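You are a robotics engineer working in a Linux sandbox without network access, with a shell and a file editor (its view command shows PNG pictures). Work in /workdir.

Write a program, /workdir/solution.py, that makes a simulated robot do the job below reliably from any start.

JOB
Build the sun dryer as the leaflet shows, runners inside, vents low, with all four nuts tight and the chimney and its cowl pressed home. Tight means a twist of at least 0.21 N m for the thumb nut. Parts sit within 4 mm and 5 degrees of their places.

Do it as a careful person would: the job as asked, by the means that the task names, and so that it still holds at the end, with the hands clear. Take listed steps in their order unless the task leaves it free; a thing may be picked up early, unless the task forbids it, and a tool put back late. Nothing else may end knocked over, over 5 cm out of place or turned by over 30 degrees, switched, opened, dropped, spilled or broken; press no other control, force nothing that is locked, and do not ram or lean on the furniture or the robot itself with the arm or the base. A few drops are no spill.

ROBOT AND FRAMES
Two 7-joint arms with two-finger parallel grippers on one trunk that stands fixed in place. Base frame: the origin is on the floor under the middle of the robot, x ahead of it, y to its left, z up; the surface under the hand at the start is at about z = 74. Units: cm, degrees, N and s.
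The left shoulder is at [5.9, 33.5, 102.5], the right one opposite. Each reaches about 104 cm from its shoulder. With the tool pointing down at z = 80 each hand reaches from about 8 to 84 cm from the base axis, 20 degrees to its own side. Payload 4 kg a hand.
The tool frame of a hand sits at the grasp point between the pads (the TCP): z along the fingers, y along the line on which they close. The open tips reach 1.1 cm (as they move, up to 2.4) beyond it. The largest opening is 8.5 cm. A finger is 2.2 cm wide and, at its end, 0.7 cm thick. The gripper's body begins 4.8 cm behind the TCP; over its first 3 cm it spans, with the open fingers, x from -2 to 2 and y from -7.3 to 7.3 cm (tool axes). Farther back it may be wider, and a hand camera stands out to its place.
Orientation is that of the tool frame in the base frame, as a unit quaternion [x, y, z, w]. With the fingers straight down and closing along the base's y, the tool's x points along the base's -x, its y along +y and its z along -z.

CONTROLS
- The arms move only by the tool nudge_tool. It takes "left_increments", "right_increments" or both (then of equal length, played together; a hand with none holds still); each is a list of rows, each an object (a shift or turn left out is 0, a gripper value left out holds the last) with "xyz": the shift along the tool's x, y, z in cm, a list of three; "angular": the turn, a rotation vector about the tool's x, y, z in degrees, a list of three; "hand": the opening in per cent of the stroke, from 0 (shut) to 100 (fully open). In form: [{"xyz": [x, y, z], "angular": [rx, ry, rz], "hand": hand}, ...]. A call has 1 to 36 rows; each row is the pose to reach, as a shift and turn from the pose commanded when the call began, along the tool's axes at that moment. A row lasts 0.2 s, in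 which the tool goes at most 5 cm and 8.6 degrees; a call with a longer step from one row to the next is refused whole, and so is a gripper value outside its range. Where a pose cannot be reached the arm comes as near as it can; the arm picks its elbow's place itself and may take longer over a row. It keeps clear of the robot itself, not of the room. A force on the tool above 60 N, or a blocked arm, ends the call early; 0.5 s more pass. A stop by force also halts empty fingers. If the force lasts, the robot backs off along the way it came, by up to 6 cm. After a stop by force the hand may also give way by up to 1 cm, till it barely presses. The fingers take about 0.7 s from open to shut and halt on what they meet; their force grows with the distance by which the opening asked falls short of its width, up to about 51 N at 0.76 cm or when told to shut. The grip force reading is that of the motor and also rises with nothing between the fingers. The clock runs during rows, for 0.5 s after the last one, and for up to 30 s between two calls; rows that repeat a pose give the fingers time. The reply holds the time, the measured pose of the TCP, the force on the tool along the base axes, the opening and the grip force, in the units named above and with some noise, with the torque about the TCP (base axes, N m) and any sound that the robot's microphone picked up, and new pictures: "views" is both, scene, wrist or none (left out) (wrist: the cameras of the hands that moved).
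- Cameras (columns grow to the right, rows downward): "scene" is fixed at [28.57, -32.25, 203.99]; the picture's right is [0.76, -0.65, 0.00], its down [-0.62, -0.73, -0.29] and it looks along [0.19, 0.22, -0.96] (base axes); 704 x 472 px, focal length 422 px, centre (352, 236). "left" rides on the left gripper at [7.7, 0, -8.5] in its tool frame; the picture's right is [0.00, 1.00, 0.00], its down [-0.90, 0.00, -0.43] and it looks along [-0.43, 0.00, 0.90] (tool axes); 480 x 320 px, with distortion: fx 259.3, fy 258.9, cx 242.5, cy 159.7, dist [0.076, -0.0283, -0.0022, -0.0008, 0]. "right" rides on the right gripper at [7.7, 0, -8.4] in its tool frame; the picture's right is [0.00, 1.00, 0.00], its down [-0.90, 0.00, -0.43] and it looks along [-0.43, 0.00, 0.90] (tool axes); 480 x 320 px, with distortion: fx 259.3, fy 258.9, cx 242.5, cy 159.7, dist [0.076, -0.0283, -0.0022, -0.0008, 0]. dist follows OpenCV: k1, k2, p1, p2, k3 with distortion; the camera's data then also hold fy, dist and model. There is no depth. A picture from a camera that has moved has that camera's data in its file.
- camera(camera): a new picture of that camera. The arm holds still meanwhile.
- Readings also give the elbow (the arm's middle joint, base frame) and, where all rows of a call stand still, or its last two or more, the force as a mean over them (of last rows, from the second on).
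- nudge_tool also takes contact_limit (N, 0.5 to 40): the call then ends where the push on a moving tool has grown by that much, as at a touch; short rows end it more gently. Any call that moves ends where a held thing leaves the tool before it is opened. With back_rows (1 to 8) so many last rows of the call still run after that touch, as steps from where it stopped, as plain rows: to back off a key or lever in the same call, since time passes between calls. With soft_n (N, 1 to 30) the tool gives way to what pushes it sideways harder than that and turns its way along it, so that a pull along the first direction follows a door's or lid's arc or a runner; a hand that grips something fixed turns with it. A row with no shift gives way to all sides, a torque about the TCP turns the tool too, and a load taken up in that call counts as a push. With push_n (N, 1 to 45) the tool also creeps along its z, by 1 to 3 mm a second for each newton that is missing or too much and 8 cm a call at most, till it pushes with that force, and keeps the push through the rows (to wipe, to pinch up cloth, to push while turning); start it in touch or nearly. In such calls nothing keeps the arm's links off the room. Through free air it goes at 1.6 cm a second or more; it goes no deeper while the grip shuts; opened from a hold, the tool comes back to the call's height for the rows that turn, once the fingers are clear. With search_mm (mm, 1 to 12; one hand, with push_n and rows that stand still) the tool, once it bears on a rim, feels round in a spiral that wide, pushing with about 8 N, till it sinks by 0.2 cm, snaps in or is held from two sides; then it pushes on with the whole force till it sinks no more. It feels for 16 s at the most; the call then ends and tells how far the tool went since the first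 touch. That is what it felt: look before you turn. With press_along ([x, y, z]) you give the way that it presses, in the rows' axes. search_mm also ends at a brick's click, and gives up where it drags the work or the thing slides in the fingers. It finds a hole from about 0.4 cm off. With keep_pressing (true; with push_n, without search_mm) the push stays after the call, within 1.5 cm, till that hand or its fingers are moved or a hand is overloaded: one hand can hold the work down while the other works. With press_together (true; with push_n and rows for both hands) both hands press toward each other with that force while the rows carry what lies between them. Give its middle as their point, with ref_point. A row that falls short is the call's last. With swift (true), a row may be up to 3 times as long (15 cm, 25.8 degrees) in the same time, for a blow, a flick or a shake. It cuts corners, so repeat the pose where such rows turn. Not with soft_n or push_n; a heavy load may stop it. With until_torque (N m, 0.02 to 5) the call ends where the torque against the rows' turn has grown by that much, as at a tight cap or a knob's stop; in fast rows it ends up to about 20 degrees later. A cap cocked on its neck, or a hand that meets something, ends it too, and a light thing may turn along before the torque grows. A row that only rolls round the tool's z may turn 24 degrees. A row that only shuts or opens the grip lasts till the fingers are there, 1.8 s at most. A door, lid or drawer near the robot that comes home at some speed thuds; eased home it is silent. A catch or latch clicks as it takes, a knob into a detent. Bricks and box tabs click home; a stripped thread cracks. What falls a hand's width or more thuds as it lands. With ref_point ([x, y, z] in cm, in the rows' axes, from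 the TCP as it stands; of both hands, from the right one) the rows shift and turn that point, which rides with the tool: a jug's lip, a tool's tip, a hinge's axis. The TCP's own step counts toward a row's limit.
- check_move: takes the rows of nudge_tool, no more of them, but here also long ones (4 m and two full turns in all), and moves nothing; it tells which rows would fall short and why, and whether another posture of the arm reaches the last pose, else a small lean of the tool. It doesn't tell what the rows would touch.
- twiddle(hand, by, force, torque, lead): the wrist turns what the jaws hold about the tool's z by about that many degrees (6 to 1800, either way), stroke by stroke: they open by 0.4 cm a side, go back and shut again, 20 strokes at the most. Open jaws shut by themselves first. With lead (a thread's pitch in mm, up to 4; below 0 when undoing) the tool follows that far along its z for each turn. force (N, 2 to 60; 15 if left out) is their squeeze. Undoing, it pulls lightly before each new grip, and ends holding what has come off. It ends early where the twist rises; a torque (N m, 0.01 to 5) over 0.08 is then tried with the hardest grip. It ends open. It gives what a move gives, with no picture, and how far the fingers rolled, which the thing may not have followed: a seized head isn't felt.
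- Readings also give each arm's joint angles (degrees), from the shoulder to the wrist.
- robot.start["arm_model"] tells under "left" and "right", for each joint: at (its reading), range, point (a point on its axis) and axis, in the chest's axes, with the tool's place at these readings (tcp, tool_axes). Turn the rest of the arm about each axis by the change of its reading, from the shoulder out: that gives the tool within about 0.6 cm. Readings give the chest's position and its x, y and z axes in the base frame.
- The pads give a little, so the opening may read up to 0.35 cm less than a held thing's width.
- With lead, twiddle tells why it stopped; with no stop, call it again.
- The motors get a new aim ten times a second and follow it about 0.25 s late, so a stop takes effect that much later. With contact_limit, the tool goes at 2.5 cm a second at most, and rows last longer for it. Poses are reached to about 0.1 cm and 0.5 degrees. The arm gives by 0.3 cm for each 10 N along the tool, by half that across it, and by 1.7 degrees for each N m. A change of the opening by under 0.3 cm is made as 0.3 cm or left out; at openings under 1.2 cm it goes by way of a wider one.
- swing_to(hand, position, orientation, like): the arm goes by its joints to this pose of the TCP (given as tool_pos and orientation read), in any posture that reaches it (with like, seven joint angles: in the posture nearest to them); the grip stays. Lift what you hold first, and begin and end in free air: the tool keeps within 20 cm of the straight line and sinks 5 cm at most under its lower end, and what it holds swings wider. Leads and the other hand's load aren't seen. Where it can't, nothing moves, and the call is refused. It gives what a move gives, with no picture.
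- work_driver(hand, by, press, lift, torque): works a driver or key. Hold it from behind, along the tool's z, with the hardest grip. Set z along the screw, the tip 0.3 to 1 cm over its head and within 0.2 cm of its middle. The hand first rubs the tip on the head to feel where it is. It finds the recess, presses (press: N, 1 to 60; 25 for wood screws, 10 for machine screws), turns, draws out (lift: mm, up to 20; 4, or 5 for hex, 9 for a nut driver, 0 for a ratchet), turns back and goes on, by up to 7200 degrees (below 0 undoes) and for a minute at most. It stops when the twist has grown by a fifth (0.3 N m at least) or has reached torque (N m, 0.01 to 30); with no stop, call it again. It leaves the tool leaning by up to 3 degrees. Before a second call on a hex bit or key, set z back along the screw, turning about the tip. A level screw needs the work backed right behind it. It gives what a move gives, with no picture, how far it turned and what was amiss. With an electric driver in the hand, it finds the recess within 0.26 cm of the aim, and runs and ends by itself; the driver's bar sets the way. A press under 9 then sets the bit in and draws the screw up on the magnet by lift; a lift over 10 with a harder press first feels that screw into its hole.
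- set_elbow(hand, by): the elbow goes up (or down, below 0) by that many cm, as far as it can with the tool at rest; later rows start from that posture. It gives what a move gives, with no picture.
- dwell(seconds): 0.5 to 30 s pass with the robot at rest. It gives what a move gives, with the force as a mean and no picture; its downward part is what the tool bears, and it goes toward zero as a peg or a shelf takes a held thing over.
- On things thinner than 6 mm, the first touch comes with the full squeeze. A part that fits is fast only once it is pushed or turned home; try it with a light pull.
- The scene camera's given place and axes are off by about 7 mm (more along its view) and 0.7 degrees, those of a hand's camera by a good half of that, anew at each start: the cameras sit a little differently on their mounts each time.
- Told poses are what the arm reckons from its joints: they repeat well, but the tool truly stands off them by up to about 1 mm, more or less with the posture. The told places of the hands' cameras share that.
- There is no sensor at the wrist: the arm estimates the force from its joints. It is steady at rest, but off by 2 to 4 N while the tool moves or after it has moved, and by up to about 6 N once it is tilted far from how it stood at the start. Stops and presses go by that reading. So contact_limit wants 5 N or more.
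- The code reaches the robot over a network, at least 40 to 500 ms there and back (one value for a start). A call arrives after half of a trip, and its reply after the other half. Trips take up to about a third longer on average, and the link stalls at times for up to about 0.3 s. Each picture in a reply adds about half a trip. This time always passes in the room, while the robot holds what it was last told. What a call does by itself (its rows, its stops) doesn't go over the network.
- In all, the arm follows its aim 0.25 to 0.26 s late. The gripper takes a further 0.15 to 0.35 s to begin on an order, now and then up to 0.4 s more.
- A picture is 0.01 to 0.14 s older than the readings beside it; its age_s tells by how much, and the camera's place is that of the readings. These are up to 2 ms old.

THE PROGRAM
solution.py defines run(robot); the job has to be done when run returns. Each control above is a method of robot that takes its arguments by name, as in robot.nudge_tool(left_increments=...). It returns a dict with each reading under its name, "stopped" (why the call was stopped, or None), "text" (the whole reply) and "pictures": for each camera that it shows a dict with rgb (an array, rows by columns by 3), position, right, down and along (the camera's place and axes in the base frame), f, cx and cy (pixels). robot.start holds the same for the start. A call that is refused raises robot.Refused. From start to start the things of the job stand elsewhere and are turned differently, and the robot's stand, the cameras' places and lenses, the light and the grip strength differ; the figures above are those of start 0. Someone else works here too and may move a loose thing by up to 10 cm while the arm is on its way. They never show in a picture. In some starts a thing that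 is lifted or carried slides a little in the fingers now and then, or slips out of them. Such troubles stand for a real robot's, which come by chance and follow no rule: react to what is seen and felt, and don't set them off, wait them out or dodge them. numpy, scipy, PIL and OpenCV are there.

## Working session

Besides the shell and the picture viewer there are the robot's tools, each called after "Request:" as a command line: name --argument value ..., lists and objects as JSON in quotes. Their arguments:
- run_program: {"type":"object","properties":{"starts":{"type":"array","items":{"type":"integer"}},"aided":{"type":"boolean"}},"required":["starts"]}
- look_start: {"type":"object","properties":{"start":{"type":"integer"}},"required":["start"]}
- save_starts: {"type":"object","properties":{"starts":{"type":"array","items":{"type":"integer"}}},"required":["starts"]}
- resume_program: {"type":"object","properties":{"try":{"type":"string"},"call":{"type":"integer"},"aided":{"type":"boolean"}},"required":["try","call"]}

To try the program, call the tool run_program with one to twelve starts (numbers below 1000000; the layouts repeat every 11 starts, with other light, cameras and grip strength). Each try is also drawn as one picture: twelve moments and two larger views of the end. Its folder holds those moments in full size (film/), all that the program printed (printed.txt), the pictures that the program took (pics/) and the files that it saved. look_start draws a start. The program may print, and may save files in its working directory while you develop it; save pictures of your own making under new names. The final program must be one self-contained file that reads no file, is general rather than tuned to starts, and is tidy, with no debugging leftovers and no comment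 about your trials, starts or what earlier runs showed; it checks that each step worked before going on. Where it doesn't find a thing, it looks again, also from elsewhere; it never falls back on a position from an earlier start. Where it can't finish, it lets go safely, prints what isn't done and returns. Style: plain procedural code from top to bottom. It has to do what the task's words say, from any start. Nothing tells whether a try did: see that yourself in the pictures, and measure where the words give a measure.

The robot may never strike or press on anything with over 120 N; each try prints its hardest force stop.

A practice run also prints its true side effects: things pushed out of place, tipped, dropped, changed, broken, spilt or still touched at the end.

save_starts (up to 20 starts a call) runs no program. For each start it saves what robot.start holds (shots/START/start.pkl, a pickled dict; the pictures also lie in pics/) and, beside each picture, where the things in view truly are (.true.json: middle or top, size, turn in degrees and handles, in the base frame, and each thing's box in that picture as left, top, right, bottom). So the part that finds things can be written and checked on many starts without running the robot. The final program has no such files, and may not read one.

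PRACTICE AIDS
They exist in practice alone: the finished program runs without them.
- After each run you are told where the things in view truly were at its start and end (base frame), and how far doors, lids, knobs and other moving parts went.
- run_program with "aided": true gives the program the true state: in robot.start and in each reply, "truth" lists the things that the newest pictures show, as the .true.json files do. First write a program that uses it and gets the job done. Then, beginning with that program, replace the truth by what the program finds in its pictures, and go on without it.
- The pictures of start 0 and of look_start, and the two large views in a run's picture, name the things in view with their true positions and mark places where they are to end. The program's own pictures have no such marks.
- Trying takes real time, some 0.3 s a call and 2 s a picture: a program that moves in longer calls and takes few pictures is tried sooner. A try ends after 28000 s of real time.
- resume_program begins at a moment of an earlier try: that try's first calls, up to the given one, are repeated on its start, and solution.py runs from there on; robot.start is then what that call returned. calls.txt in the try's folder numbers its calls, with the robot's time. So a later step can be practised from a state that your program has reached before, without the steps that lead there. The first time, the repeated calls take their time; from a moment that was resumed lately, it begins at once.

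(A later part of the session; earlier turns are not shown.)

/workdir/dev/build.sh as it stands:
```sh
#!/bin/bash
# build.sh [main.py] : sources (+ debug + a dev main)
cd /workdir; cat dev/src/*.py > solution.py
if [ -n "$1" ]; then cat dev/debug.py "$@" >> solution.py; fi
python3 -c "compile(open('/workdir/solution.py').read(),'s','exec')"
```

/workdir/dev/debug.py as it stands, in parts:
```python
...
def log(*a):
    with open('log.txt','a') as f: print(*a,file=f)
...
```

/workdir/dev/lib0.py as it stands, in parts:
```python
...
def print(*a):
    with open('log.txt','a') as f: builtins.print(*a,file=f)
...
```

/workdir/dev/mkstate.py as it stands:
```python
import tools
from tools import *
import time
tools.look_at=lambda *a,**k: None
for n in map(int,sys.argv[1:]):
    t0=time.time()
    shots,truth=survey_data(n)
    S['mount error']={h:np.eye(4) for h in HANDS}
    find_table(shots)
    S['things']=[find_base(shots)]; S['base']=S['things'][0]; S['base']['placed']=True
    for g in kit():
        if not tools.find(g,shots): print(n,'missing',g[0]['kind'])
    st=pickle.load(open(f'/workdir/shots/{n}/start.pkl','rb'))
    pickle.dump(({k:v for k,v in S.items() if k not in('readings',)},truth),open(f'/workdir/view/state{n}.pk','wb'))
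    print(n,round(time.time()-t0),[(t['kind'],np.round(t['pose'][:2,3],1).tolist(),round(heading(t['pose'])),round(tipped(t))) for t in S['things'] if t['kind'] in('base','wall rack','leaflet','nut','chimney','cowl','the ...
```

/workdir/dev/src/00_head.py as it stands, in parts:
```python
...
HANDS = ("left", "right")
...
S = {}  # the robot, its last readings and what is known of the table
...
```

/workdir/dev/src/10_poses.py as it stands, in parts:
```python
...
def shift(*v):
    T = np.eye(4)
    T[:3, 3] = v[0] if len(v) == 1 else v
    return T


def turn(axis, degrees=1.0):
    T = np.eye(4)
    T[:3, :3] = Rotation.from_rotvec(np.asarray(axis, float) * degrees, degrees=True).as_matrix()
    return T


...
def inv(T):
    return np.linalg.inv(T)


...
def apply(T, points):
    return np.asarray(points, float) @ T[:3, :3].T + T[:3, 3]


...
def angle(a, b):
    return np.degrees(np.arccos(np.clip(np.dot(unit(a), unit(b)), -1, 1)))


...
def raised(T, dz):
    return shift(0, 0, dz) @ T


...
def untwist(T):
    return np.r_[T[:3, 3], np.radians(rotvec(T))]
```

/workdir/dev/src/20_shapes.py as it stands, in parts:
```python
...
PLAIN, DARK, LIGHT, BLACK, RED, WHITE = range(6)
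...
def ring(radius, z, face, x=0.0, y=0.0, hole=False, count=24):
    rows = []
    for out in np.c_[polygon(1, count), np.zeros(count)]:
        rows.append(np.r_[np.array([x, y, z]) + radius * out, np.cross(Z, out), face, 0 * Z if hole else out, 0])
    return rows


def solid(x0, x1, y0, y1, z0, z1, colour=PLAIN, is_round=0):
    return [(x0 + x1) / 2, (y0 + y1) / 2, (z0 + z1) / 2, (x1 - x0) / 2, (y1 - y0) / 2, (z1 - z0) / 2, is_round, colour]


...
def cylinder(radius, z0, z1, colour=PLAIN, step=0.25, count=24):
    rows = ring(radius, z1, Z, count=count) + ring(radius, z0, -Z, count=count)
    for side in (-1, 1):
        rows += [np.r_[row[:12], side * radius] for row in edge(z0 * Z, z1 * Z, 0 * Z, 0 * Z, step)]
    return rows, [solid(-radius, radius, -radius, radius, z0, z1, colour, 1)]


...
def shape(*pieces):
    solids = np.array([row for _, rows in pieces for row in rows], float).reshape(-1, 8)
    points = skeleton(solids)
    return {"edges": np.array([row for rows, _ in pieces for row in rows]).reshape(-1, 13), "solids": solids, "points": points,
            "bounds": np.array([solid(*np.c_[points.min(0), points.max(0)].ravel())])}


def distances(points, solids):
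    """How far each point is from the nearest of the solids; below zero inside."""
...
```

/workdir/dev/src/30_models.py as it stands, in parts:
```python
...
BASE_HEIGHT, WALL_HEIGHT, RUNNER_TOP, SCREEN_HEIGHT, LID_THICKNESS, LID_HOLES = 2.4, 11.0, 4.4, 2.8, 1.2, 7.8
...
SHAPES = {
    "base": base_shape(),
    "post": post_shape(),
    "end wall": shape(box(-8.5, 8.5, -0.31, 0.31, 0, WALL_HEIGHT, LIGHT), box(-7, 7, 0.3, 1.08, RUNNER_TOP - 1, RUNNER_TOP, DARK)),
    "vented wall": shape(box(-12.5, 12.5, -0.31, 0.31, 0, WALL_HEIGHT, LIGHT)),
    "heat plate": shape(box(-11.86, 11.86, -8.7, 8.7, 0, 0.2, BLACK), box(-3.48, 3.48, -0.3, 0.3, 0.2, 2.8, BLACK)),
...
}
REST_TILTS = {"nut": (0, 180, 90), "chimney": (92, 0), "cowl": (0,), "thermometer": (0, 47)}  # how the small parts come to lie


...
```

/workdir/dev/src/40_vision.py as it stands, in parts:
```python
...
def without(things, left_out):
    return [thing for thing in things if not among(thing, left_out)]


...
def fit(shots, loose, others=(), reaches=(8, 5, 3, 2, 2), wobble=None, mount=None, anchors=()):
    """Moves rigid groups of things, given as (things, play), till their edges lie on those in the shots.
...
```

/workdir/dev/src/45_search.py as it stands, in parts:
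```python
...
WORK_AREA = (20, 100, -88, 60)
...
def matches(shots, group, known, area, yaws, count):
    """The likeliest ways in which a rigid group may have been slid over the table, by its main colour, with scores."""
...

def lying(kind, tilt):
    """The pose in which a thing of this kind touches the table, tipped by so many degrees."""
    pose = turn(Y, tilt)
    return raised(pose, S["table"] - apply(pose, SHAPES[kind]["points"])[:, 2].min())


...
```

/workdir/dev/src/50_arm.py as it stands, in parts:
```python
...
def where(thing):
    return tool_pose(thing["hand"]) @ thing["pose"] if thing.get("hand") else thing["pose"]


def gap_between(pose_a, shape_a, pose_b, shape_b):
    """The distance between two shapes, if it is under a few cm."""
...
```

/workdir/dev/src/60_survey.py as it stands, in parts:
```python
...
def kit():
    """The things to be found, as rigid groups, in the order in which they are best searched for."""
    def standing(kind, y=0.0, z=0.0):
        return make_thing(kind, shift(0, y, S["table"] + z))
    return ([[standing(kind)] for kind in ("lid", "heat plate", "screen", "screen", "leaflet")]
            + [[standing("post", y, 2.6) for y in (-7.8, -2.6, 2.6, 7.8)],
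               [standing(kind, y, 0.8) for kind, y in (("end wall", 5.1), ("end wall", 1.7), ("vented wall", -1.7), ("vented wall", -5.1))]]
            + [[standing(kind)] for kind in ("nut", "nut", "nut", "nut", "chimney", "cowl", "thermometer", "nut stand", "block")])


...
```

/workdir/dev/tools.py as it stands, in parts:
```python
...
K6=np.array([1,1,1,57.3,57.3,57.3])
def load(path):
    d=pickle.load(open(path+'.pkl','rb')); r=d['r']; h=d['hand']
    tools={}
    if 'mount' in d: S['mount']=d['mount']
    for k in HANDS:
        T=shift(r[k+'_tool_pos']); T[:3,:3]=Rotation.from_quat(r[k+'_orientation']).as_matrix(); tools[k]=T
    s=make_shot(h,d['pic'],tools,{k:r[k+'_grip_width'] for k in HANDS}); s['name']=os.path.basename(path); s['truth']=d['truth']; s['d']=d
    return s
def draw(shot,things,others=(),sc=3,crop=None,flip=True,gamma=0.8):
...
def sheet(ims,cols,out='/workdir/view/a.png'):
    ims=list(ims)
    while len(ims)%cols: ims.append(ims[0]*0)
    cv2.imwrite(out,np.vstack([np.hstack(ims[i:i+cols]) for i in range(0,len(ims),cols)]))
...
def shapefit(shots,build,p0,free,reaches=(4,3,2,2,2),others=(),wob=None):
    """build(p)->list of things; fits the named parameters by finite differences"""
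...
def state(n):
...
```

Request:
resume_program --try "008_start1" --call 101 --aided true

```text
start 1: the program crashed; ended at 435 s after 110 calls; force stops 0; side effects: none; picture: runs/010_start1/film.png
truly, at the start (base frame, cm): dryer base middle [51.4, -8.6, 75.2], turned -89.0 degrees; corner post middle [51.9, -29.0, 82.4], turned -90.0 degrees; corner post middle [57.1, -29.1, 82.4], turned -90.0 degrees; corner post middle [62.3, -29.1, 82.4], turned -90.0 degrees; corner post middle [67.5, -29.1, 82.4], turned -90.0 degrees; end wall middle [68.1, -8.4, 80.3], turned 90.0 degrees; vented wall middle [75.5, -8.4, 80.3], turned -90.0 degrees; end wall middle [71.5, -8.4, 80.3], turned 90.0 degrees; vented wall middle [78.9, -8.4, 80.3], turned -90.0 degrees; heat plate middle [65.3, 30.4, 75.4], turned -177.0 degrees; drying screen middle [38.5, -50.2, 75.4], turned -86.0 degrees; drying screen middle [63.9, -53.7, 75.4], turned 110.0 degrees; glazed lid middle [38.6, 35.1, 75.9], turned -86.0 degrees; thermometer middle [32.0, -10.5, 75.7], turned -163.0 degrees; thumb nut middle [24.9, 13.3, 74.8], turned -122.0 degrees; thumb nut middle [45.6, 14.2, 74.8], turned 140.0 degrees
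truly, at the end (base frame, cm): dryer base middle [51.4, -8.6, 75.2], turned -89.0 degrees; corner post middle [41.9, 4.4, 82.2], turned -90.0 degrees; corner post middle [42.4, -22.0, 82.2], turned 1.0 degrees; corner post middle [60.3, 4.8, 82.2], turned -179.0 degrees; corner post middle [60.8, -21.6, 82.2], turned 91.0 degrees; end wall middle [51.2, 4.2, 81.9], turned -178.0 degrees; vented wall middle [60.5, -8.3, 81.9], turned -89.0 degrees; end wall middle [51.7, -21.4, 81.9], turned 2.0 degrees; vented wall middle [42.1, -8.9, 81.9], turned -89.0 degrees; heat plate middle [51.2, -8.6, 77.8], turned 92.0 degrees; drying screen middle [51.3, -8.7, 82.2], turned -89.0 degrees; drying screen middle [64.0, -53.7, 75.4], turned 110.0 degrees; glazed lid middle [38.6, 35.1, 75.9], turned -86.0 degrees; thermometer middle [32.0, -10.5, 75.7], turned -163.0 degrees; thumb nut middle [24.9, 13.3, 74.8], turned -122.0 degrees; thumb nut middle [45.6, 14.2, 74.8], turned 140.0 degrees
Traceback (most recent call last):
  File "solution.py", line 1379, in run
    fit_part(loose('screen'),[shift(0,0,RUNNER_TOP+SCREEN_HEIGHT)],WALL_HEIGHT-RUNNER_TOP-SCREEN_HEIGHT)
    ~~~~~~~~^^^^^^^^^^^^^^^^^^^^^^^^^^^^^^^^^^^^^^^^^^^^^^^^^^^^^^^^^^^^^^^^^^^^^^^^^^^^^^^^^^^^^^^^^^^^
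  File "solution.py", line 1356, in fit_part
    pick_up(thing,hand,grasp)
    ~~~~~~~^^^^^^^^^^^^^^^^^^
  File "solution.py", line 1261, in pick_up
    lift(thing)
    ~~~~^^^^^^^
  File "solution.py", line 1247, in lift
    check_grip(thing)
    ~~~~~~~~~~^^^^^^^
  File "solution.py", line 1252, in check_grip
    raise Trouble(f"the {thing['kind']} has left the fingers")
<run_path>.Trouble: the screen has left the fingers
```

```bash
cd /workdir; cat > dev/lg.sh <<'E'
#!/bin/bash
# lg.sh run : the summary lines of a log (no plain moves)
grep -vE '^#.*(\] *$|photo)' /workdir/runs/$1/log.txt | cut -c1-${2:-200}
E
chmod +x dev/lg.sh; dev/lg.sh 010_start1; tail -8 runs/010_start1/log.txt | cut -c1-220
```

```text
PLAN end wall right 0.6087897229561159 4.994246837525786 0.024069553741688038
pre-grasp end wall 0.9528301886792453 [ 0.15  0.06 -0.    0.42 -0.35  0.01]
in hand 2 0.9398496240601504 [ 0.04 -0.    0.1  -0.05 -0.24 -0.03] base 0.8071065989847716 [-0.02 -0.05 -0.01  0.01  0.01 -0.08]
lowered -0.025417034792269533 [ 0.05 -0.07 -0.03 -0.04  0.08 -0.07]
placed 0.7023809523809523 [ 0.06 -0.01 -0.01  0.22  0.07 -0.04]
PLAN end wall right 0.7367928700103112 4.993642159069426 0.022129243677467
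pre-grasp end wall 0.9622641509433962 [ 0.11  0.17  0.    0.36 -0.15 -0.23]
in hand 2 0.7792792792792793 [-0.11  0.    0.37 -0.07 -0.49 -0.03] base 0.9733333333333334 [ 0.06  0.07  0.02 -0.01 -0.02 -0.05]
lowered 0.04337221407311631 [ 0.02 -0.07  0.04 -0.07  0.25  0.1 ]
placed 0.7073170731707317 [ 0.07 -0.06  0.03 -0.13  0.17  0.13]
PLAN vented wall right 1.5104710176815632 11.169522496841676 9.997727879539005
pre-grasp vented wall 0.7555555555555555 [ 0.1  -0.03 -0.    0.1  -0.43  0.02]
in hand 2 0.9554140127388535 [ 0.16 -0.01  0.17  0.16  0.37  0.05] base 0.9712230215827338 [-0.03 -0.11 -0.   -0.   -0.02  0.  ]
lowered -0.035779518211171535 [-0.08 -0.03 -0.04 -0.28  1.   -0.06]
placed 0.9310344827586207 [-0.08 -0.03 -0.03 -0.27  0.84 -0.13]
PLAN vented wall right 2.1174785573794472 20.58749165616351 19.980214576126937
pre-grasp vented wall 0.92 [-0.16  0.26  0.01  2.38  0.34  0.21]
in hand 2 0.7597402597402597 [-0.22  0.01  0.49 -0.05 -0.01  0.07] base 0.9622641509433962 [-0.   -0.01 -0.01 -0.02 -0.01  0.17]
lowered 0.06492633986906071 [ 0.14 -0.    0.06 -0.05 -0.01 -0.02]
placed 0.9375 [ 0.14 -0.02  0.05  0.02 -0.15 -0.11]
CHECKPOINT walls call 171
PLAN heat plate left 0.755012985795289 0.06250886951139009 0.05115803788597778
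pre-grasp heat plate 0.9451219512195121 [ 0.11 -0.    0.04 -0.06  0.01  0.04]
in hand 2 0.8605577689243028 [-0.13 -0.02  0.01  0.12 -0.06  0.07] base 0.6296296296296297 [ 0.01 -0.03 -0.01  0.03  0.   -0.05]
#185 t=379.8 rt=175 fit_part/lower l nudge n=22 {'contact_limit': 9} p=[51.13, -8.58, 79.37] F=[0.1, 0.1, 0.2] T=[0.06, 0.2, 0.18] w=0.61 q=[36, 57, -14, 64, 14, 61, 37] stopped in row 22 (left hand):
lowered 0.08372033381724009 [ 0.27  0.14  0.08  0.02 -1.03  0.07]
placed 0.9029126213592233 [0.25 0.1  0.12 0.42 0.14 0.02]
CHECKPOINT plate call 188
PLAN screen right 0.350413003850653 0.050144114141037296 0.02669777430389804
pre-grasp screen 0.9880952380952381 [-0.01  0.02  0.    0.09  0.02 -0.09]
in hand 2 0.9483695652173914 [ 0.07 -0.   -0.05  0.04 -0.05 -0.03] base 0.8108108108108109 [ 0.08  0.03 -0.    0.   -0.01  0.14]
lowered 0.10136037319058744 [ 0.07 -0.03  0.1  -0.02 -0.08 -0.17]
placed 0.8803418803418803 [ 0.02  0.02 -0.07 -0.11  0.13 -0.26]
PLAN screen right 0.43550833292324587 0.16914533340011476 0.03286822706361264
pre-grasp screen 0.9762611275964391 [ 0.04  0.03 -0.1   0.04 -0.06  0.08]
#211 t=435.4 rt=217 fit_part/pick_up/lift r nudge n=4  p=[63.92, -53.69, 80.56] F=[-0.3, 0.7, -1.1] T=[-0.12, 0.03, -0.04] w=0.0 q=[-23, 55, -7, 65, 7, 61, 35] stopped in row 4 (right hand): the held 
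PLAN screen right 0.43550833292324587 0.16914533340011476 0.03286822706361264
#206 t=427.0 rt=212 pick_up/look_before_grasp/travel r nudge n=16  p=[63.85, -53.69, 88.83] F=[1.2, 1.4, -0.3] T=[-0.11, 0.2, 0.08] w=8.47 q=[-23, 50, -8, 60, 6, 71, 36] 
#207 photo right s057
pre-grasp screen 0.9762611275964391 [ 0.04  0.03 -0.1   0.04 -0.06  0.08]
#208 t=429.4 rt=214 fit_part/pick_up/grip r nudge n=6  p=[63.89, -53.63, 80.27] F=[-0.2, 0.2, 0.0] T=[-0.11, 0.04, 0.19] w=2.96 q=[-23, 55, -7, 66, 7, 60, 35] 
#209 t=432.0 rt=215 fit_part/pick_up/grip r nudge n=8 {'contact_limit': 9} p=[63.88, -53.69, 76.91] F=[0.3, 1.2, -1.7] T=[-0.26, -0.11, 0.05] w=2.96 q=[-23, 57, -7, 67, 7, 56, 35] 
#210 t=433.6 rt=216 pick_up/grip/set_opening r nudge n=1  p=[63.88, -53.69, 76.93] F=[0.1, 0.4, -0.5] T=[-0.03, -0.01, 0.02] w=1.41 q=[-23, 57, -7, 67, 7, 56, 35] 
#211 t=435.4 rt=217 fit_part/pick_up/lift r nudge n=4  p=[63.92, -53.69, 80.56] F=[-0.3, 0.7, -1.1] T=[-0.12, 0.03, -0.04] w=0.0 q=[-23, 55, -7, 65, 7, 61, 35] stopped in row 4 (right hand): the held thing left the tool;
```

View /workdir/runs/010_start1/film.png

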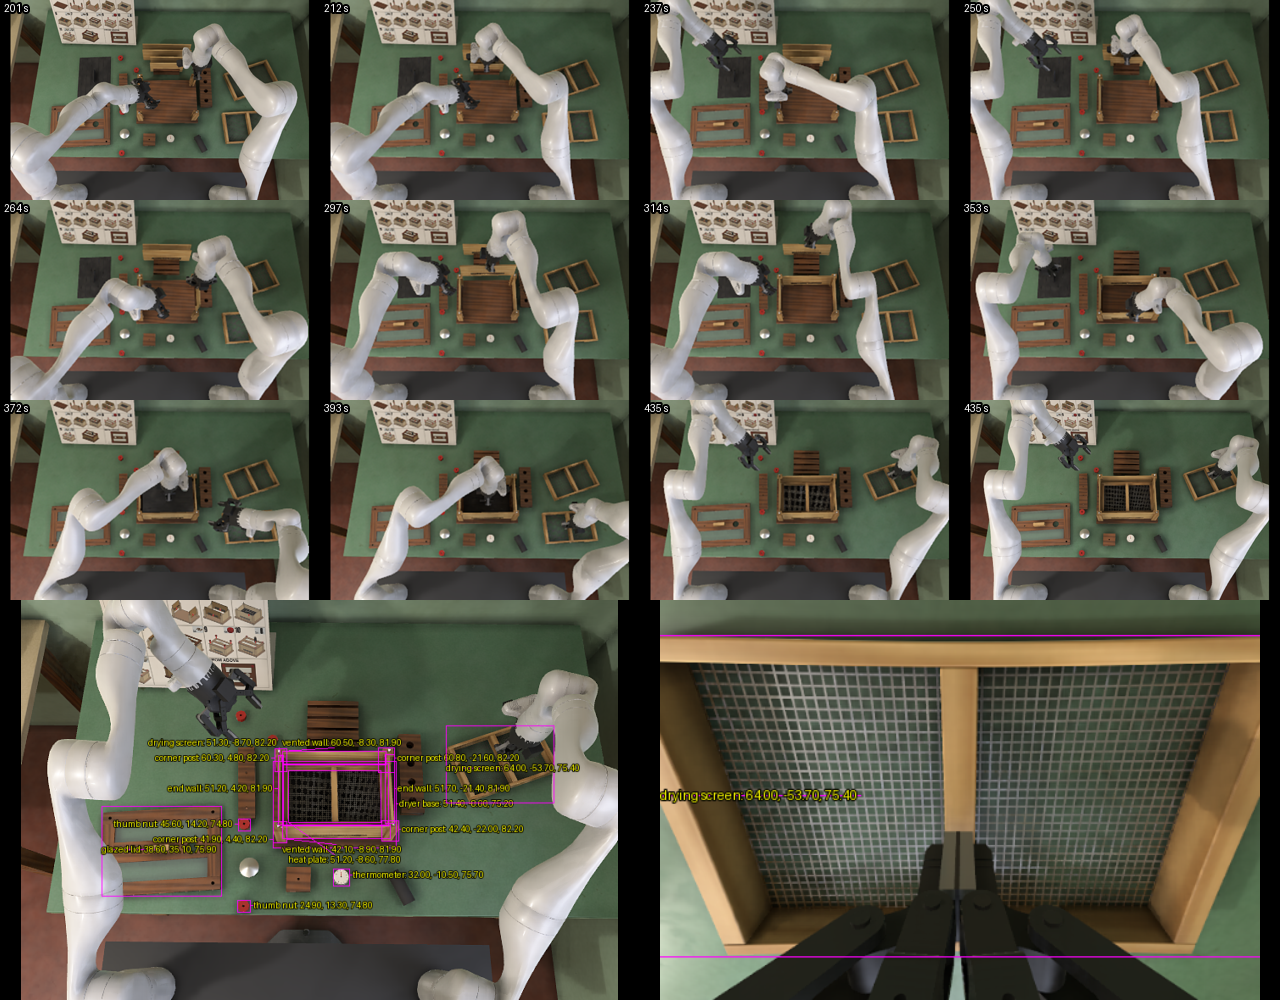

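```bash
cd /workdir
python3 - <<'E'
p='dev/src/30_models.py'; s=open(p).read()
s=s.replace('''REST_TILTS = {"nut": (0, 180, 90), "chimney": (92, 0), "cowl": (0,), "thermometer": (0, 47)}  # how the small parts come to lie
''','''SMALL_PARTS = ("nut", "chimney", "cowl", "thermometer")
REST_TILTS = {"nut": (0, 180, 90), "chimney": (92, 0), "thermometer": (0, 47), "post": (90,)}  # how things come to lie
''')
open(p,'w').write(s)

p='dev/src/45_search.py'; s=open(p).read()
s=s[:s.index('def lying(')]+'''def lying(kind, tilt, floor=0.0):
    """The pose in which a thing of this kind touches the table, or a floor above it, tipped by so many degrees."""
    pose = turn(Y, tilt)
    return raised(pose, S["table"] + floor - apply(pose, SHAPES[kind]["points"])[:, 2].min())


def tipped(thing):
    return angle(where(thing)[:3, 2], Z)


def on_its_side(thing):
    return 20 < tipped(thing) < 160


def variants(thing):
    """The poses of the thing that its colours do not tell from the one that it has."""
    if "rack" in thing and thing["kind"] != "post":
        return [thing["pose"] @ turn(X, lean) for lean in (0, -3.5, 3.5, -7, 7)]
    pivot = shift(apply(thing["pose"], thing["shape"]["bounds"][0, :3]))
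    spins = range(0, 360, {"post": 90, "lid": 180, "leaflet": 180}.get(thing["kind"], 360))
    ends = (0, 180) if on_its_side(thing) else (0,)
    return [pivot @ turn(Z, yaw) @ inv(pivot) @ thing["pose"] @ turn(Z, spin) for yaw in ends for spin in spins]


def play_of(thing):
    """How far a thing that has been found may be from where it is taken to be."""
    if thing["kind"] in SMALL_PARTS:
        return 0.7, 0.7, 0.01, 0.3, 0.3, 20
    return (0.4, 0.4, 0.005, 1.5, 1.5, 3) if "rack" in thing else (1, 1, 0.005, 0.1, 0.1, 4)


def measure(shots, thing, reaches=(7, 5, 3, 2, 1.5)):
    """Fits a thing on the table to the shots, in each of its variants. Gives the share of its outline that was seen."""
    trials = [{**thing, "pose": pose} for pose in variants(thing)]
    for trial in trials:
        fit(shots, [([trial], play_of(thing))], without(S["things"], [thing]), reaches)
    thing.update(max(trials, key=lambda trial: trial["seen"] + 0.05 * (trial is trials[0])))
    return thing["seen"]


def floors(area):
    """The heights above the table at which a thing may lie within the area."""
    heights = {0.0}
    for thing in S["things"]:
        pose, bounds = where(thing), thing["shape"]["bounds"][0]
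        middle, half = apply(pose, bounds[:3])[:2], (np.abs(pose[:3, :3]) @ bounds[3:6])[:2]
        if thing["kind"] in TOPS and (middle + half > area[::2]).all() and (middle - half < area[1::2]).all():
            heights.add(round(pose[2, 3] + TOPS[thing["kind"]] - S["table"], 1))
    return sorted(heights)


def supported(thing):
    """Whether the table or a known thing lies right under the thing."""
    points = apply(thing["pose"], thing["shape"]["points"])
    under = np.r_[points.mean(0)[:2], points[:, 2].min() - 0.1][None]
    return under[0, 2] < S["table"] + 0.2 or any(distances(apply(inv(where(other)), under), other["shape"]["solids"])[0] < 0.4 for other in S["things"])


def locate(shots, group, area=WORK_AREA, count=3):
    """Searches the area for a group of things and gives them the poses that fit best. Says whether they were found."""
    everything, known = S["things"], without(S["things"], group)
    S["things"] = known
    kind = group[0]["kind"]
    if len(group) > 1:
        rests = [[thing["pose"] for thing in group]]
    else:
        heights = floors(area) if area != WORK_AREA else [0, TOPS["nut stand"]][:1 + (kind == "nut")]
        rests = [[lying(kind, tilt, floor)] for floor in heights for tilt in REST_TILTS.get(kind, (0,))]
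    best = (0, None)
    for poses in rests:
        start = [{**thing, "pose": pose} for thing, pose in zip(group, poses)]
        yaws = range(0, 360, 4) if kind not in SMALL_PARTS else range(0, 360, 12) if on_its_side(start[0]) else [0]
        for move, score in matches(shots, start, known, area, yaws, count):
            trial = [{**thing, "pose": move @ thing["pose"]} for thing in start]
            if len(trial) > 1:
                fit(shots, [(trial, (1, 1, 0.005, 0.1, 0.1, 4))], known, (9, 7, 5, 3, 2, 1.5))
            else:
                measure(shots, trial[0], (9, 7, 5, 3, 2, 1.5))
            overlap = min(gap_between(a["pose"], a["shape"], where(b), b["shape"]) for a in trial for b in known)
            merit = np.mean([thing["seen"] for thing in trial]) + 0.5 * score + min(overlap + 0.6, 0)
            if len(trial) > 1 or supported(trial[0]):
                best = max(best, (merit, trial), key=lambda choice: choice[0])
    S["things"] = everything
    if best[0] > 0.75:
        for thing, trial in zip(group, best[1]):
            thing.update(trial, merit=best[0])
    return best[0] > 0.75


'''
open(p,'w').write(s)
p='dev/src/30_models.py'; s=open(p).read()
s=s.replace('''SMALL_PARTS =''','''TOPS = {"base": 0, "heat plate": 0.2, "screen": 0.2, "lid": LID_THICKNESS, "nut stand": 1.2, "block": 2.0}  # what others may lie on
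SMALL_PARTS =''')
open(p,'w').write(s)
p='dev/src/60_survey.py'; s=open(p).read()
s=s.replace('''("nut", "nut", "nut", "nut", "chimney", "cowl", "thermometer", "nut stand", "block")''','''("nut stand", "block", "nut", "nut", "nut", "nut", "chimney", "cowl", "thermometer")''')
open(p,'w').write(s)
E
cd dev; cat > t.py <<'E'
from tools import *
shots=[load('/workdir/runs/006_start1/'+os.path.basename(f)[:-4]) for f in sorted(glob.glob('/workdir/runs/006_start1/*.pkl'))]
print([s['name'] for s in shots])
print(sorted(os.path.basename(f) for f in glob.glob('/workdir/runs/003_start8/*.pkl')))
E
python3 t.py; (OMP_NUM_THREADS=1 python3 mkstate.py 0 1 2 3 4 5 > /tmp/a.txt 2>&1 &  OMP_NUM_THREADS=1 python3 mkstate.py 7 8 9 10 > /tmp/b.txt 2>&1; wait); cat /tmp/a.txt /tmp/b.txt | sed "s/'//g; s/(leaflet[^)]*), //; s/(base[^)]*), //"
```

```text
['block0', 'block1', 'block2', 'block3', 'chim0', 'chim1', 'chim2', 'chim3', 'cowl0', 'cowl1', 'cowl2', 'cowl3', 'left_base1', 'left_base2', 'left_base3', 'left_base4', 'left_base5', 'left_base6', 'lid0', 'lid1', 'lid2', 'nut0', 'nut1', 'nut2', 'nut3', 'plate0', 'plate1', 'plate2', 'plate3', 'post0', 'post1', 'post2', 'post3', 'post4', 'right_base0', 'right_base1', 'right_base2', 'right_base3', 'right_base4', 'right_base5', 'right_base6', 'scr0', 'scr1', 'scr2', 'ther0', 'ther1', 'ther2', 'ther3', 'wall0', 'wall1', 'wall2']
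['b0.pkl', 'c0.pkl', 'c1.pkl', 'c2.pkl', 'c3.pkl', 'c4.pkl', 'c5.pkl', 'h0.pkl', 'h1.pkl', 'l0.pkl', 'l1.pkl', 'n0.pkl', 'p0.pkl', 'p1.pkl', 'p2.pkl', 'p3.pkl', 'p4.pkl', 'p5.pkl', 's0.pkl', 's1.pkl', 't0.pkl', 't1.pkl', 't2.pkl', 'w0.pkl', 'w1.pkl', 'w2.pkl', 'w3.pkl']
0 33 [(wall rack, [74.7, -5.5], 104, 0), (block, [31.6, 0.0], 0, 0), (nut, [78.2, 19.8], 15, 0), (nut, [53.9, 16.1], -9, 0), (nut, [46.9, 13.3], 2, 0), (nut, [25.2, 11.1], 1, 0), (chimney, [42.0, -35.4], -19, 92), (cowl, [30.3, -13.2], 0, 0), (thermometer, [35.1, 15.9], 0, 0)]
1 31 [(wall rack, [73.7, -8.5], 90, 0), (block, [31.5, -0.1], 0, 0), (nut, [69.1, 7.7], -12, 0), (nut, [76.3, 16.7], -6, 0), (nut, [45.6, 14.2], -17, 0), (nut, [24.9, 13.2], 1, 0), (chimney, [32.7, -23.9], 27, 92), (cowl, [34.2, 12.1], 0, 0), (thermometer, [32.1, -10.7], 0, 0)]
2 missing end wall
2 29 [(block, [31.5, -5.0], 0, 0), (nut, [76.2, 2.4], 15, 0), (nut, [75.2, 11.3], 17, 0), (nut, [34.8, 2.7], -1, 0), (nut, [41.9, 13.9], -4, 0), (chimney, [31.0, -44.4], 173, 92), (cowl, [25.2, -33.0], 0, 0), (thermometer, [27.5, -21.2], 0, 0)]
3 missing end wall
3 30 [(block, [31.6, -5.0], 0, 0), (nut, [68.2, -3.1], -14, 0), (nut, [75.1, 3.0], -1, 0), (nut, [62.4, 11.3], -4, 0), (nut, [34.4, 5.7], 13, 0), (chimney, [30.6, -11.9], 72, 92), (cowl, [29.3, -36.9], 0, 0), (thermometer, [28.4, -27.2], 0, 0)]
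4 missing nut
4 30 [(wall rack, [72.7, -17.0], 72, 0), (block, [31.5, -5.0], 0, 0), (nut, [68.2, 1.9], -6, 0), (nut, [62.3, 8.2], 1, 0), (nut, [25.2, 14.5], -12, 0), (chimney, [34.8, -10.2], 60, 92), (cowl, [30.6, -21.0], 0, 0), (thermometer, [26.1, 3.0], 0, 0)]
5 29 [(wall rack, [76.2, -14.6], 93, 0), (block, [36.5, -5.0], 0, 0), (nut, [54.6, 9.7], -7, 0), (nut, [76.2, 12.4], 18, 0), (nut, [70.3, -2.1], 8, 0), (nut, [36.2, 6.4], 13, 0), (chimney, [45.4, -41.0], -114, 92), (cowl, [37.1, -31.6], 0, 0), (thermometer, [36.5, -14.5], 0, 0)]
7 33 [(wall rack, [74.1, -3.6], 89, 0), (block, [31.5, 0.0], 0, 0), (nut, [56.3, 17.7], -1, 0), (nut, [34.0, -6.9], 6, 0), (nut, [71.4, 10.7], 15, 0), (nut, [43.8, 10.0], 4, 0), (chimney, [31.0, -19.7], 104, 92), (cowl, [26.9, -10.5], 0, 0), (thermometer, [29.6, 10.5], 0, 0)]
8 34 [(wall rack, [72.7, -8.0], 89, 0), (block, [29.5, 4.1], 108, 0), (nut, [66.5, 17.6], -14, 0), (nut, [78.7, 17.1], 6, 0), (nut, [54.7, 27.2], 8, 0), (nut, [32.6, 10.8], -180, 180), (chimney, [32.7, -16.6], 74, 92), (cowl, [30.6, -4.8], 0, 0), (thermometer, [35.7, 6.1], 145, 47)]
9 30 [(wall rack, [69.4, -27.6], 85, 0), (block, [27.6, -20.7], -173, 0), (nut, [72.8, -4.1], -15, 0), (nut, [62.0, -0.4], -10, 0), (nut, [61.9, -7.8], -11, 0), (nut, [32.8, 3.3], -4, 0), (chimney, [24.0, -29.4], 156, 92), (cowl, [25.5, -41.6], 0, 0), (thermometer, [27.0, -17.6], 98, 47)]
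10 missing end wall
10 28 [(block, [36.5, -9.9], 0, 0), (nut, [60.6, 7.6], -13, 0), (nut, [67.6, 6.8], -8, 0), (nut, [29.4, -3.0], -5, 0), (nut, [35.9, 1.4], 6, 0), (chimney, [37.2, -47.2], -144, 92), (cowl, [34.6, -34.1], 0, 0), (thermometer, [36.1, -22.9], 0, 0)]
```

```bash
cd /workdir/dev; cat > t.py <<'E'
from tools import *
state(1)
S['mount error']=pickle.load(open('/workdir/runs/006_start1/mount.pk','rb')) if os.path.exists('/workdir/runs/006_start1/mount.pk') else S['mount error']
print(type(S['mount error']), {h:untwist(S['mount error'][h])*K6 for h in HANDS} if isinstance(S['mount error'],dict) else S['mount error'])
ims=[]
for k,nm in (('cowl','cowl'),('thermometer','ther'),('chimney','chim')):
    t=[t for t in S['things'] if t['kind']==k][0]
    shots=[load('/workdir/runs/006_start1/%s%d'%(nm,i)) for i in range(4)]
    print(k,measure(shots,t),t['pose'][:3,3])
    ims+=[draw(s,[t],sc=4,crop=(400,330)) for s in shots]
sheet(ims,4)
E
python3 t.py; ls ../runs/006_start1/*.pk ../view/*.pk
```

```text
<class 'dict'> {'left': array([ 0.366, -0.14 , -0.552, -0.232,  0.375, -0.021]), 'right': array([ 0.108,  0.114, -0.584, -0.158,  0.141,  0.102])}
cowl 0.6280487804878049 [34.201 12.179 74.002]
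thermometer 0.5121951219512195 [ 31.897 -10.539  74.003]
chimney 0.7424242424242424 [ 32.682 -23.816  75.841]
../runs/006_start1/mount.pk
../view/found0.pk
../view/found1.pk
../view/found10.pk
../view/found2.pk
../view/found3.pk
../view/found4.pk
../view/found5.pk
../view/found7.pk
../view/found8.pk
../view/found9.pk
../view/state0.pk
../view/state1.pk
../view/state10.pk
../view/state2.pk
../view/state3.pk
../view/state4.pk
../view/state5.pk
../view/state6.pk
../view/state7.pk
../view/state8.pk
../view/state9.pk
```

View /workdir/view/a.png

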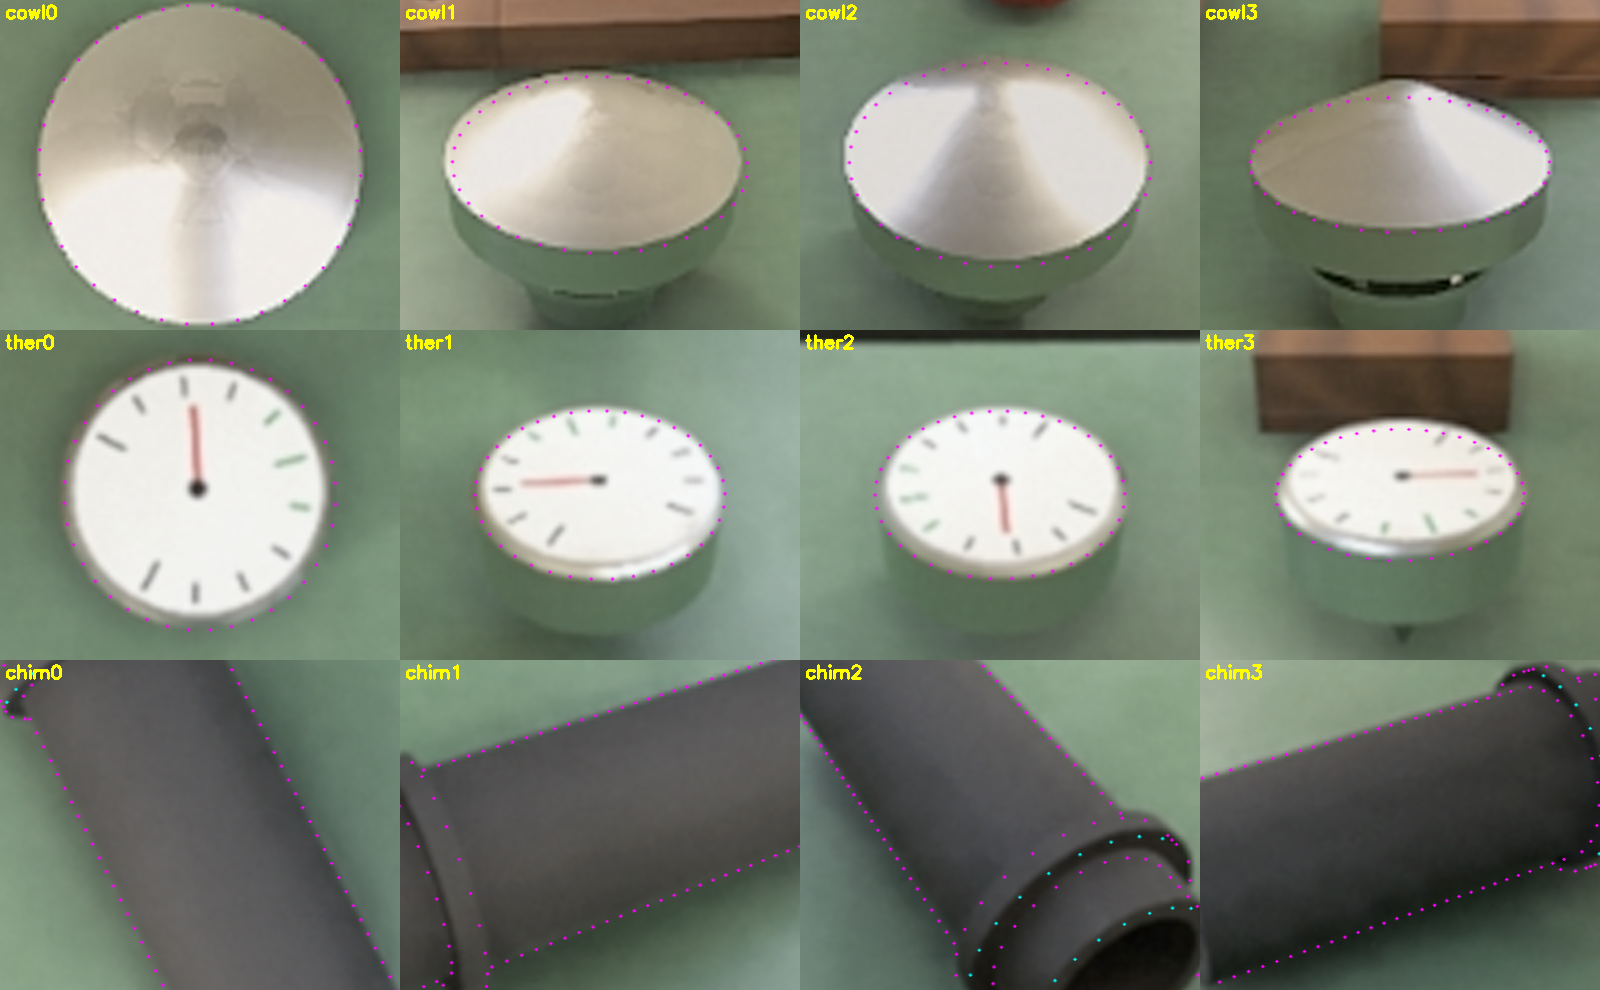

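```bash
cd /workdir/dev; cat > t.py <<'E'
from tools import *
state(1)
S['mount error']=pickle.load(open('/workdir/runs/006_start1/mount.pk','rb'))
def L(nm): return [load('/workdir/runs/006_start1/%s%d'%(nm,i)) for i in range(4)]
def mk(rows,p,sol): return [{'kind':'x','shape':shape((rows,sol)),'pose':shift(p['x'],p['y'],74)}]
th=L('ther')
b=lambda p: mk(ring(p['r'],p['z'],Z,hole=True,count=40),p,[solid(-1,1,-1,1,1,2,PLAIN,1)])
p=shapefit(th,b,dict(x=31.95,y=-10.54,r=1.85,z=3.38),['x','y','r','z'],(3,2,2,1.5,1.5))
b2=lambda q: mk(ring(p['r'],p['z'],Z,hole=True,count=40)+cylinder(q['R'],q['z0'],q['z1'],count=40)[0]+cylinder(0.2,0,2)[0],p,[solid(-q['R'],q['R'],-q['R'],q['R'],q['z0'],q['z1'],PLAIN,1)])
q=shapefit(th[1:],b2,dict(R=2,z0=2,z1=3.2),['R','z0','z1'],(3,2,2,1.5,1.5))
ims=[draw(s,b2(q),sc=4,crop=(400,400),gamma=1) for s in th]
co=L('cowl')
b=lambda p: mk(ring(p['r'],p['z'],Z,hole=True,count=40),p,[solid(-1.2,1.2,-1.2,1.2,1,3.6,PLAIN,1)])
p=shapefit(co,b,dict(x=34.2,y=12.17,r=2.4,z=3.1),['x','y','r','z'],(5,3,2,2,1.5,1.5))
b2=lambda q: mk(cylinder(p['r'],q['z0'],p['z'],count=40)[0]+cylinder(q['rc'],q['c0'],q['c1'])[0]+cylinder(q['rp'],0,q['c0'])[0],p,[solid(-p['r'],p['r'],-p['r'],p['r'],q['z0'],p['z'],PLAIN,1),solid(-q['rc'],q['rc'],-q['rc'],q['rc'],q['c0'],q['c1'],PLAIN,1)])
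q=shapefit(co[1:],b2,dict(z0=2.2,rc=1.6,c0=1.0,c1=1.2,rp=1.25),['z0','rc','c0','rp'],(4,3,2,1.5,1.5))
ims+=[draw(s,b2(q),sc=4,crop=(400,400),gamma=1) for s in co]
sheet(ims,4)
E
python3 t.py
```

```text
x=31.944(0.005)  y=-10.507(0.004)  r=1.818(0.003)  z=3.487(0.005) | med 0.183
R=1.994(0.006)  z0=2.024(0.015)  z1=3.323(0.007) | med 0.237
x=34.196(0.005)  y=12.183(0.005)  r=2.396(0.003)  z=3.166(0.006) | med 0.233
z0=2.279(0.012)  rc=1.287(0.022)  c0=1.199(0.026)  rp=1.245(0.018) | med 0.466
```

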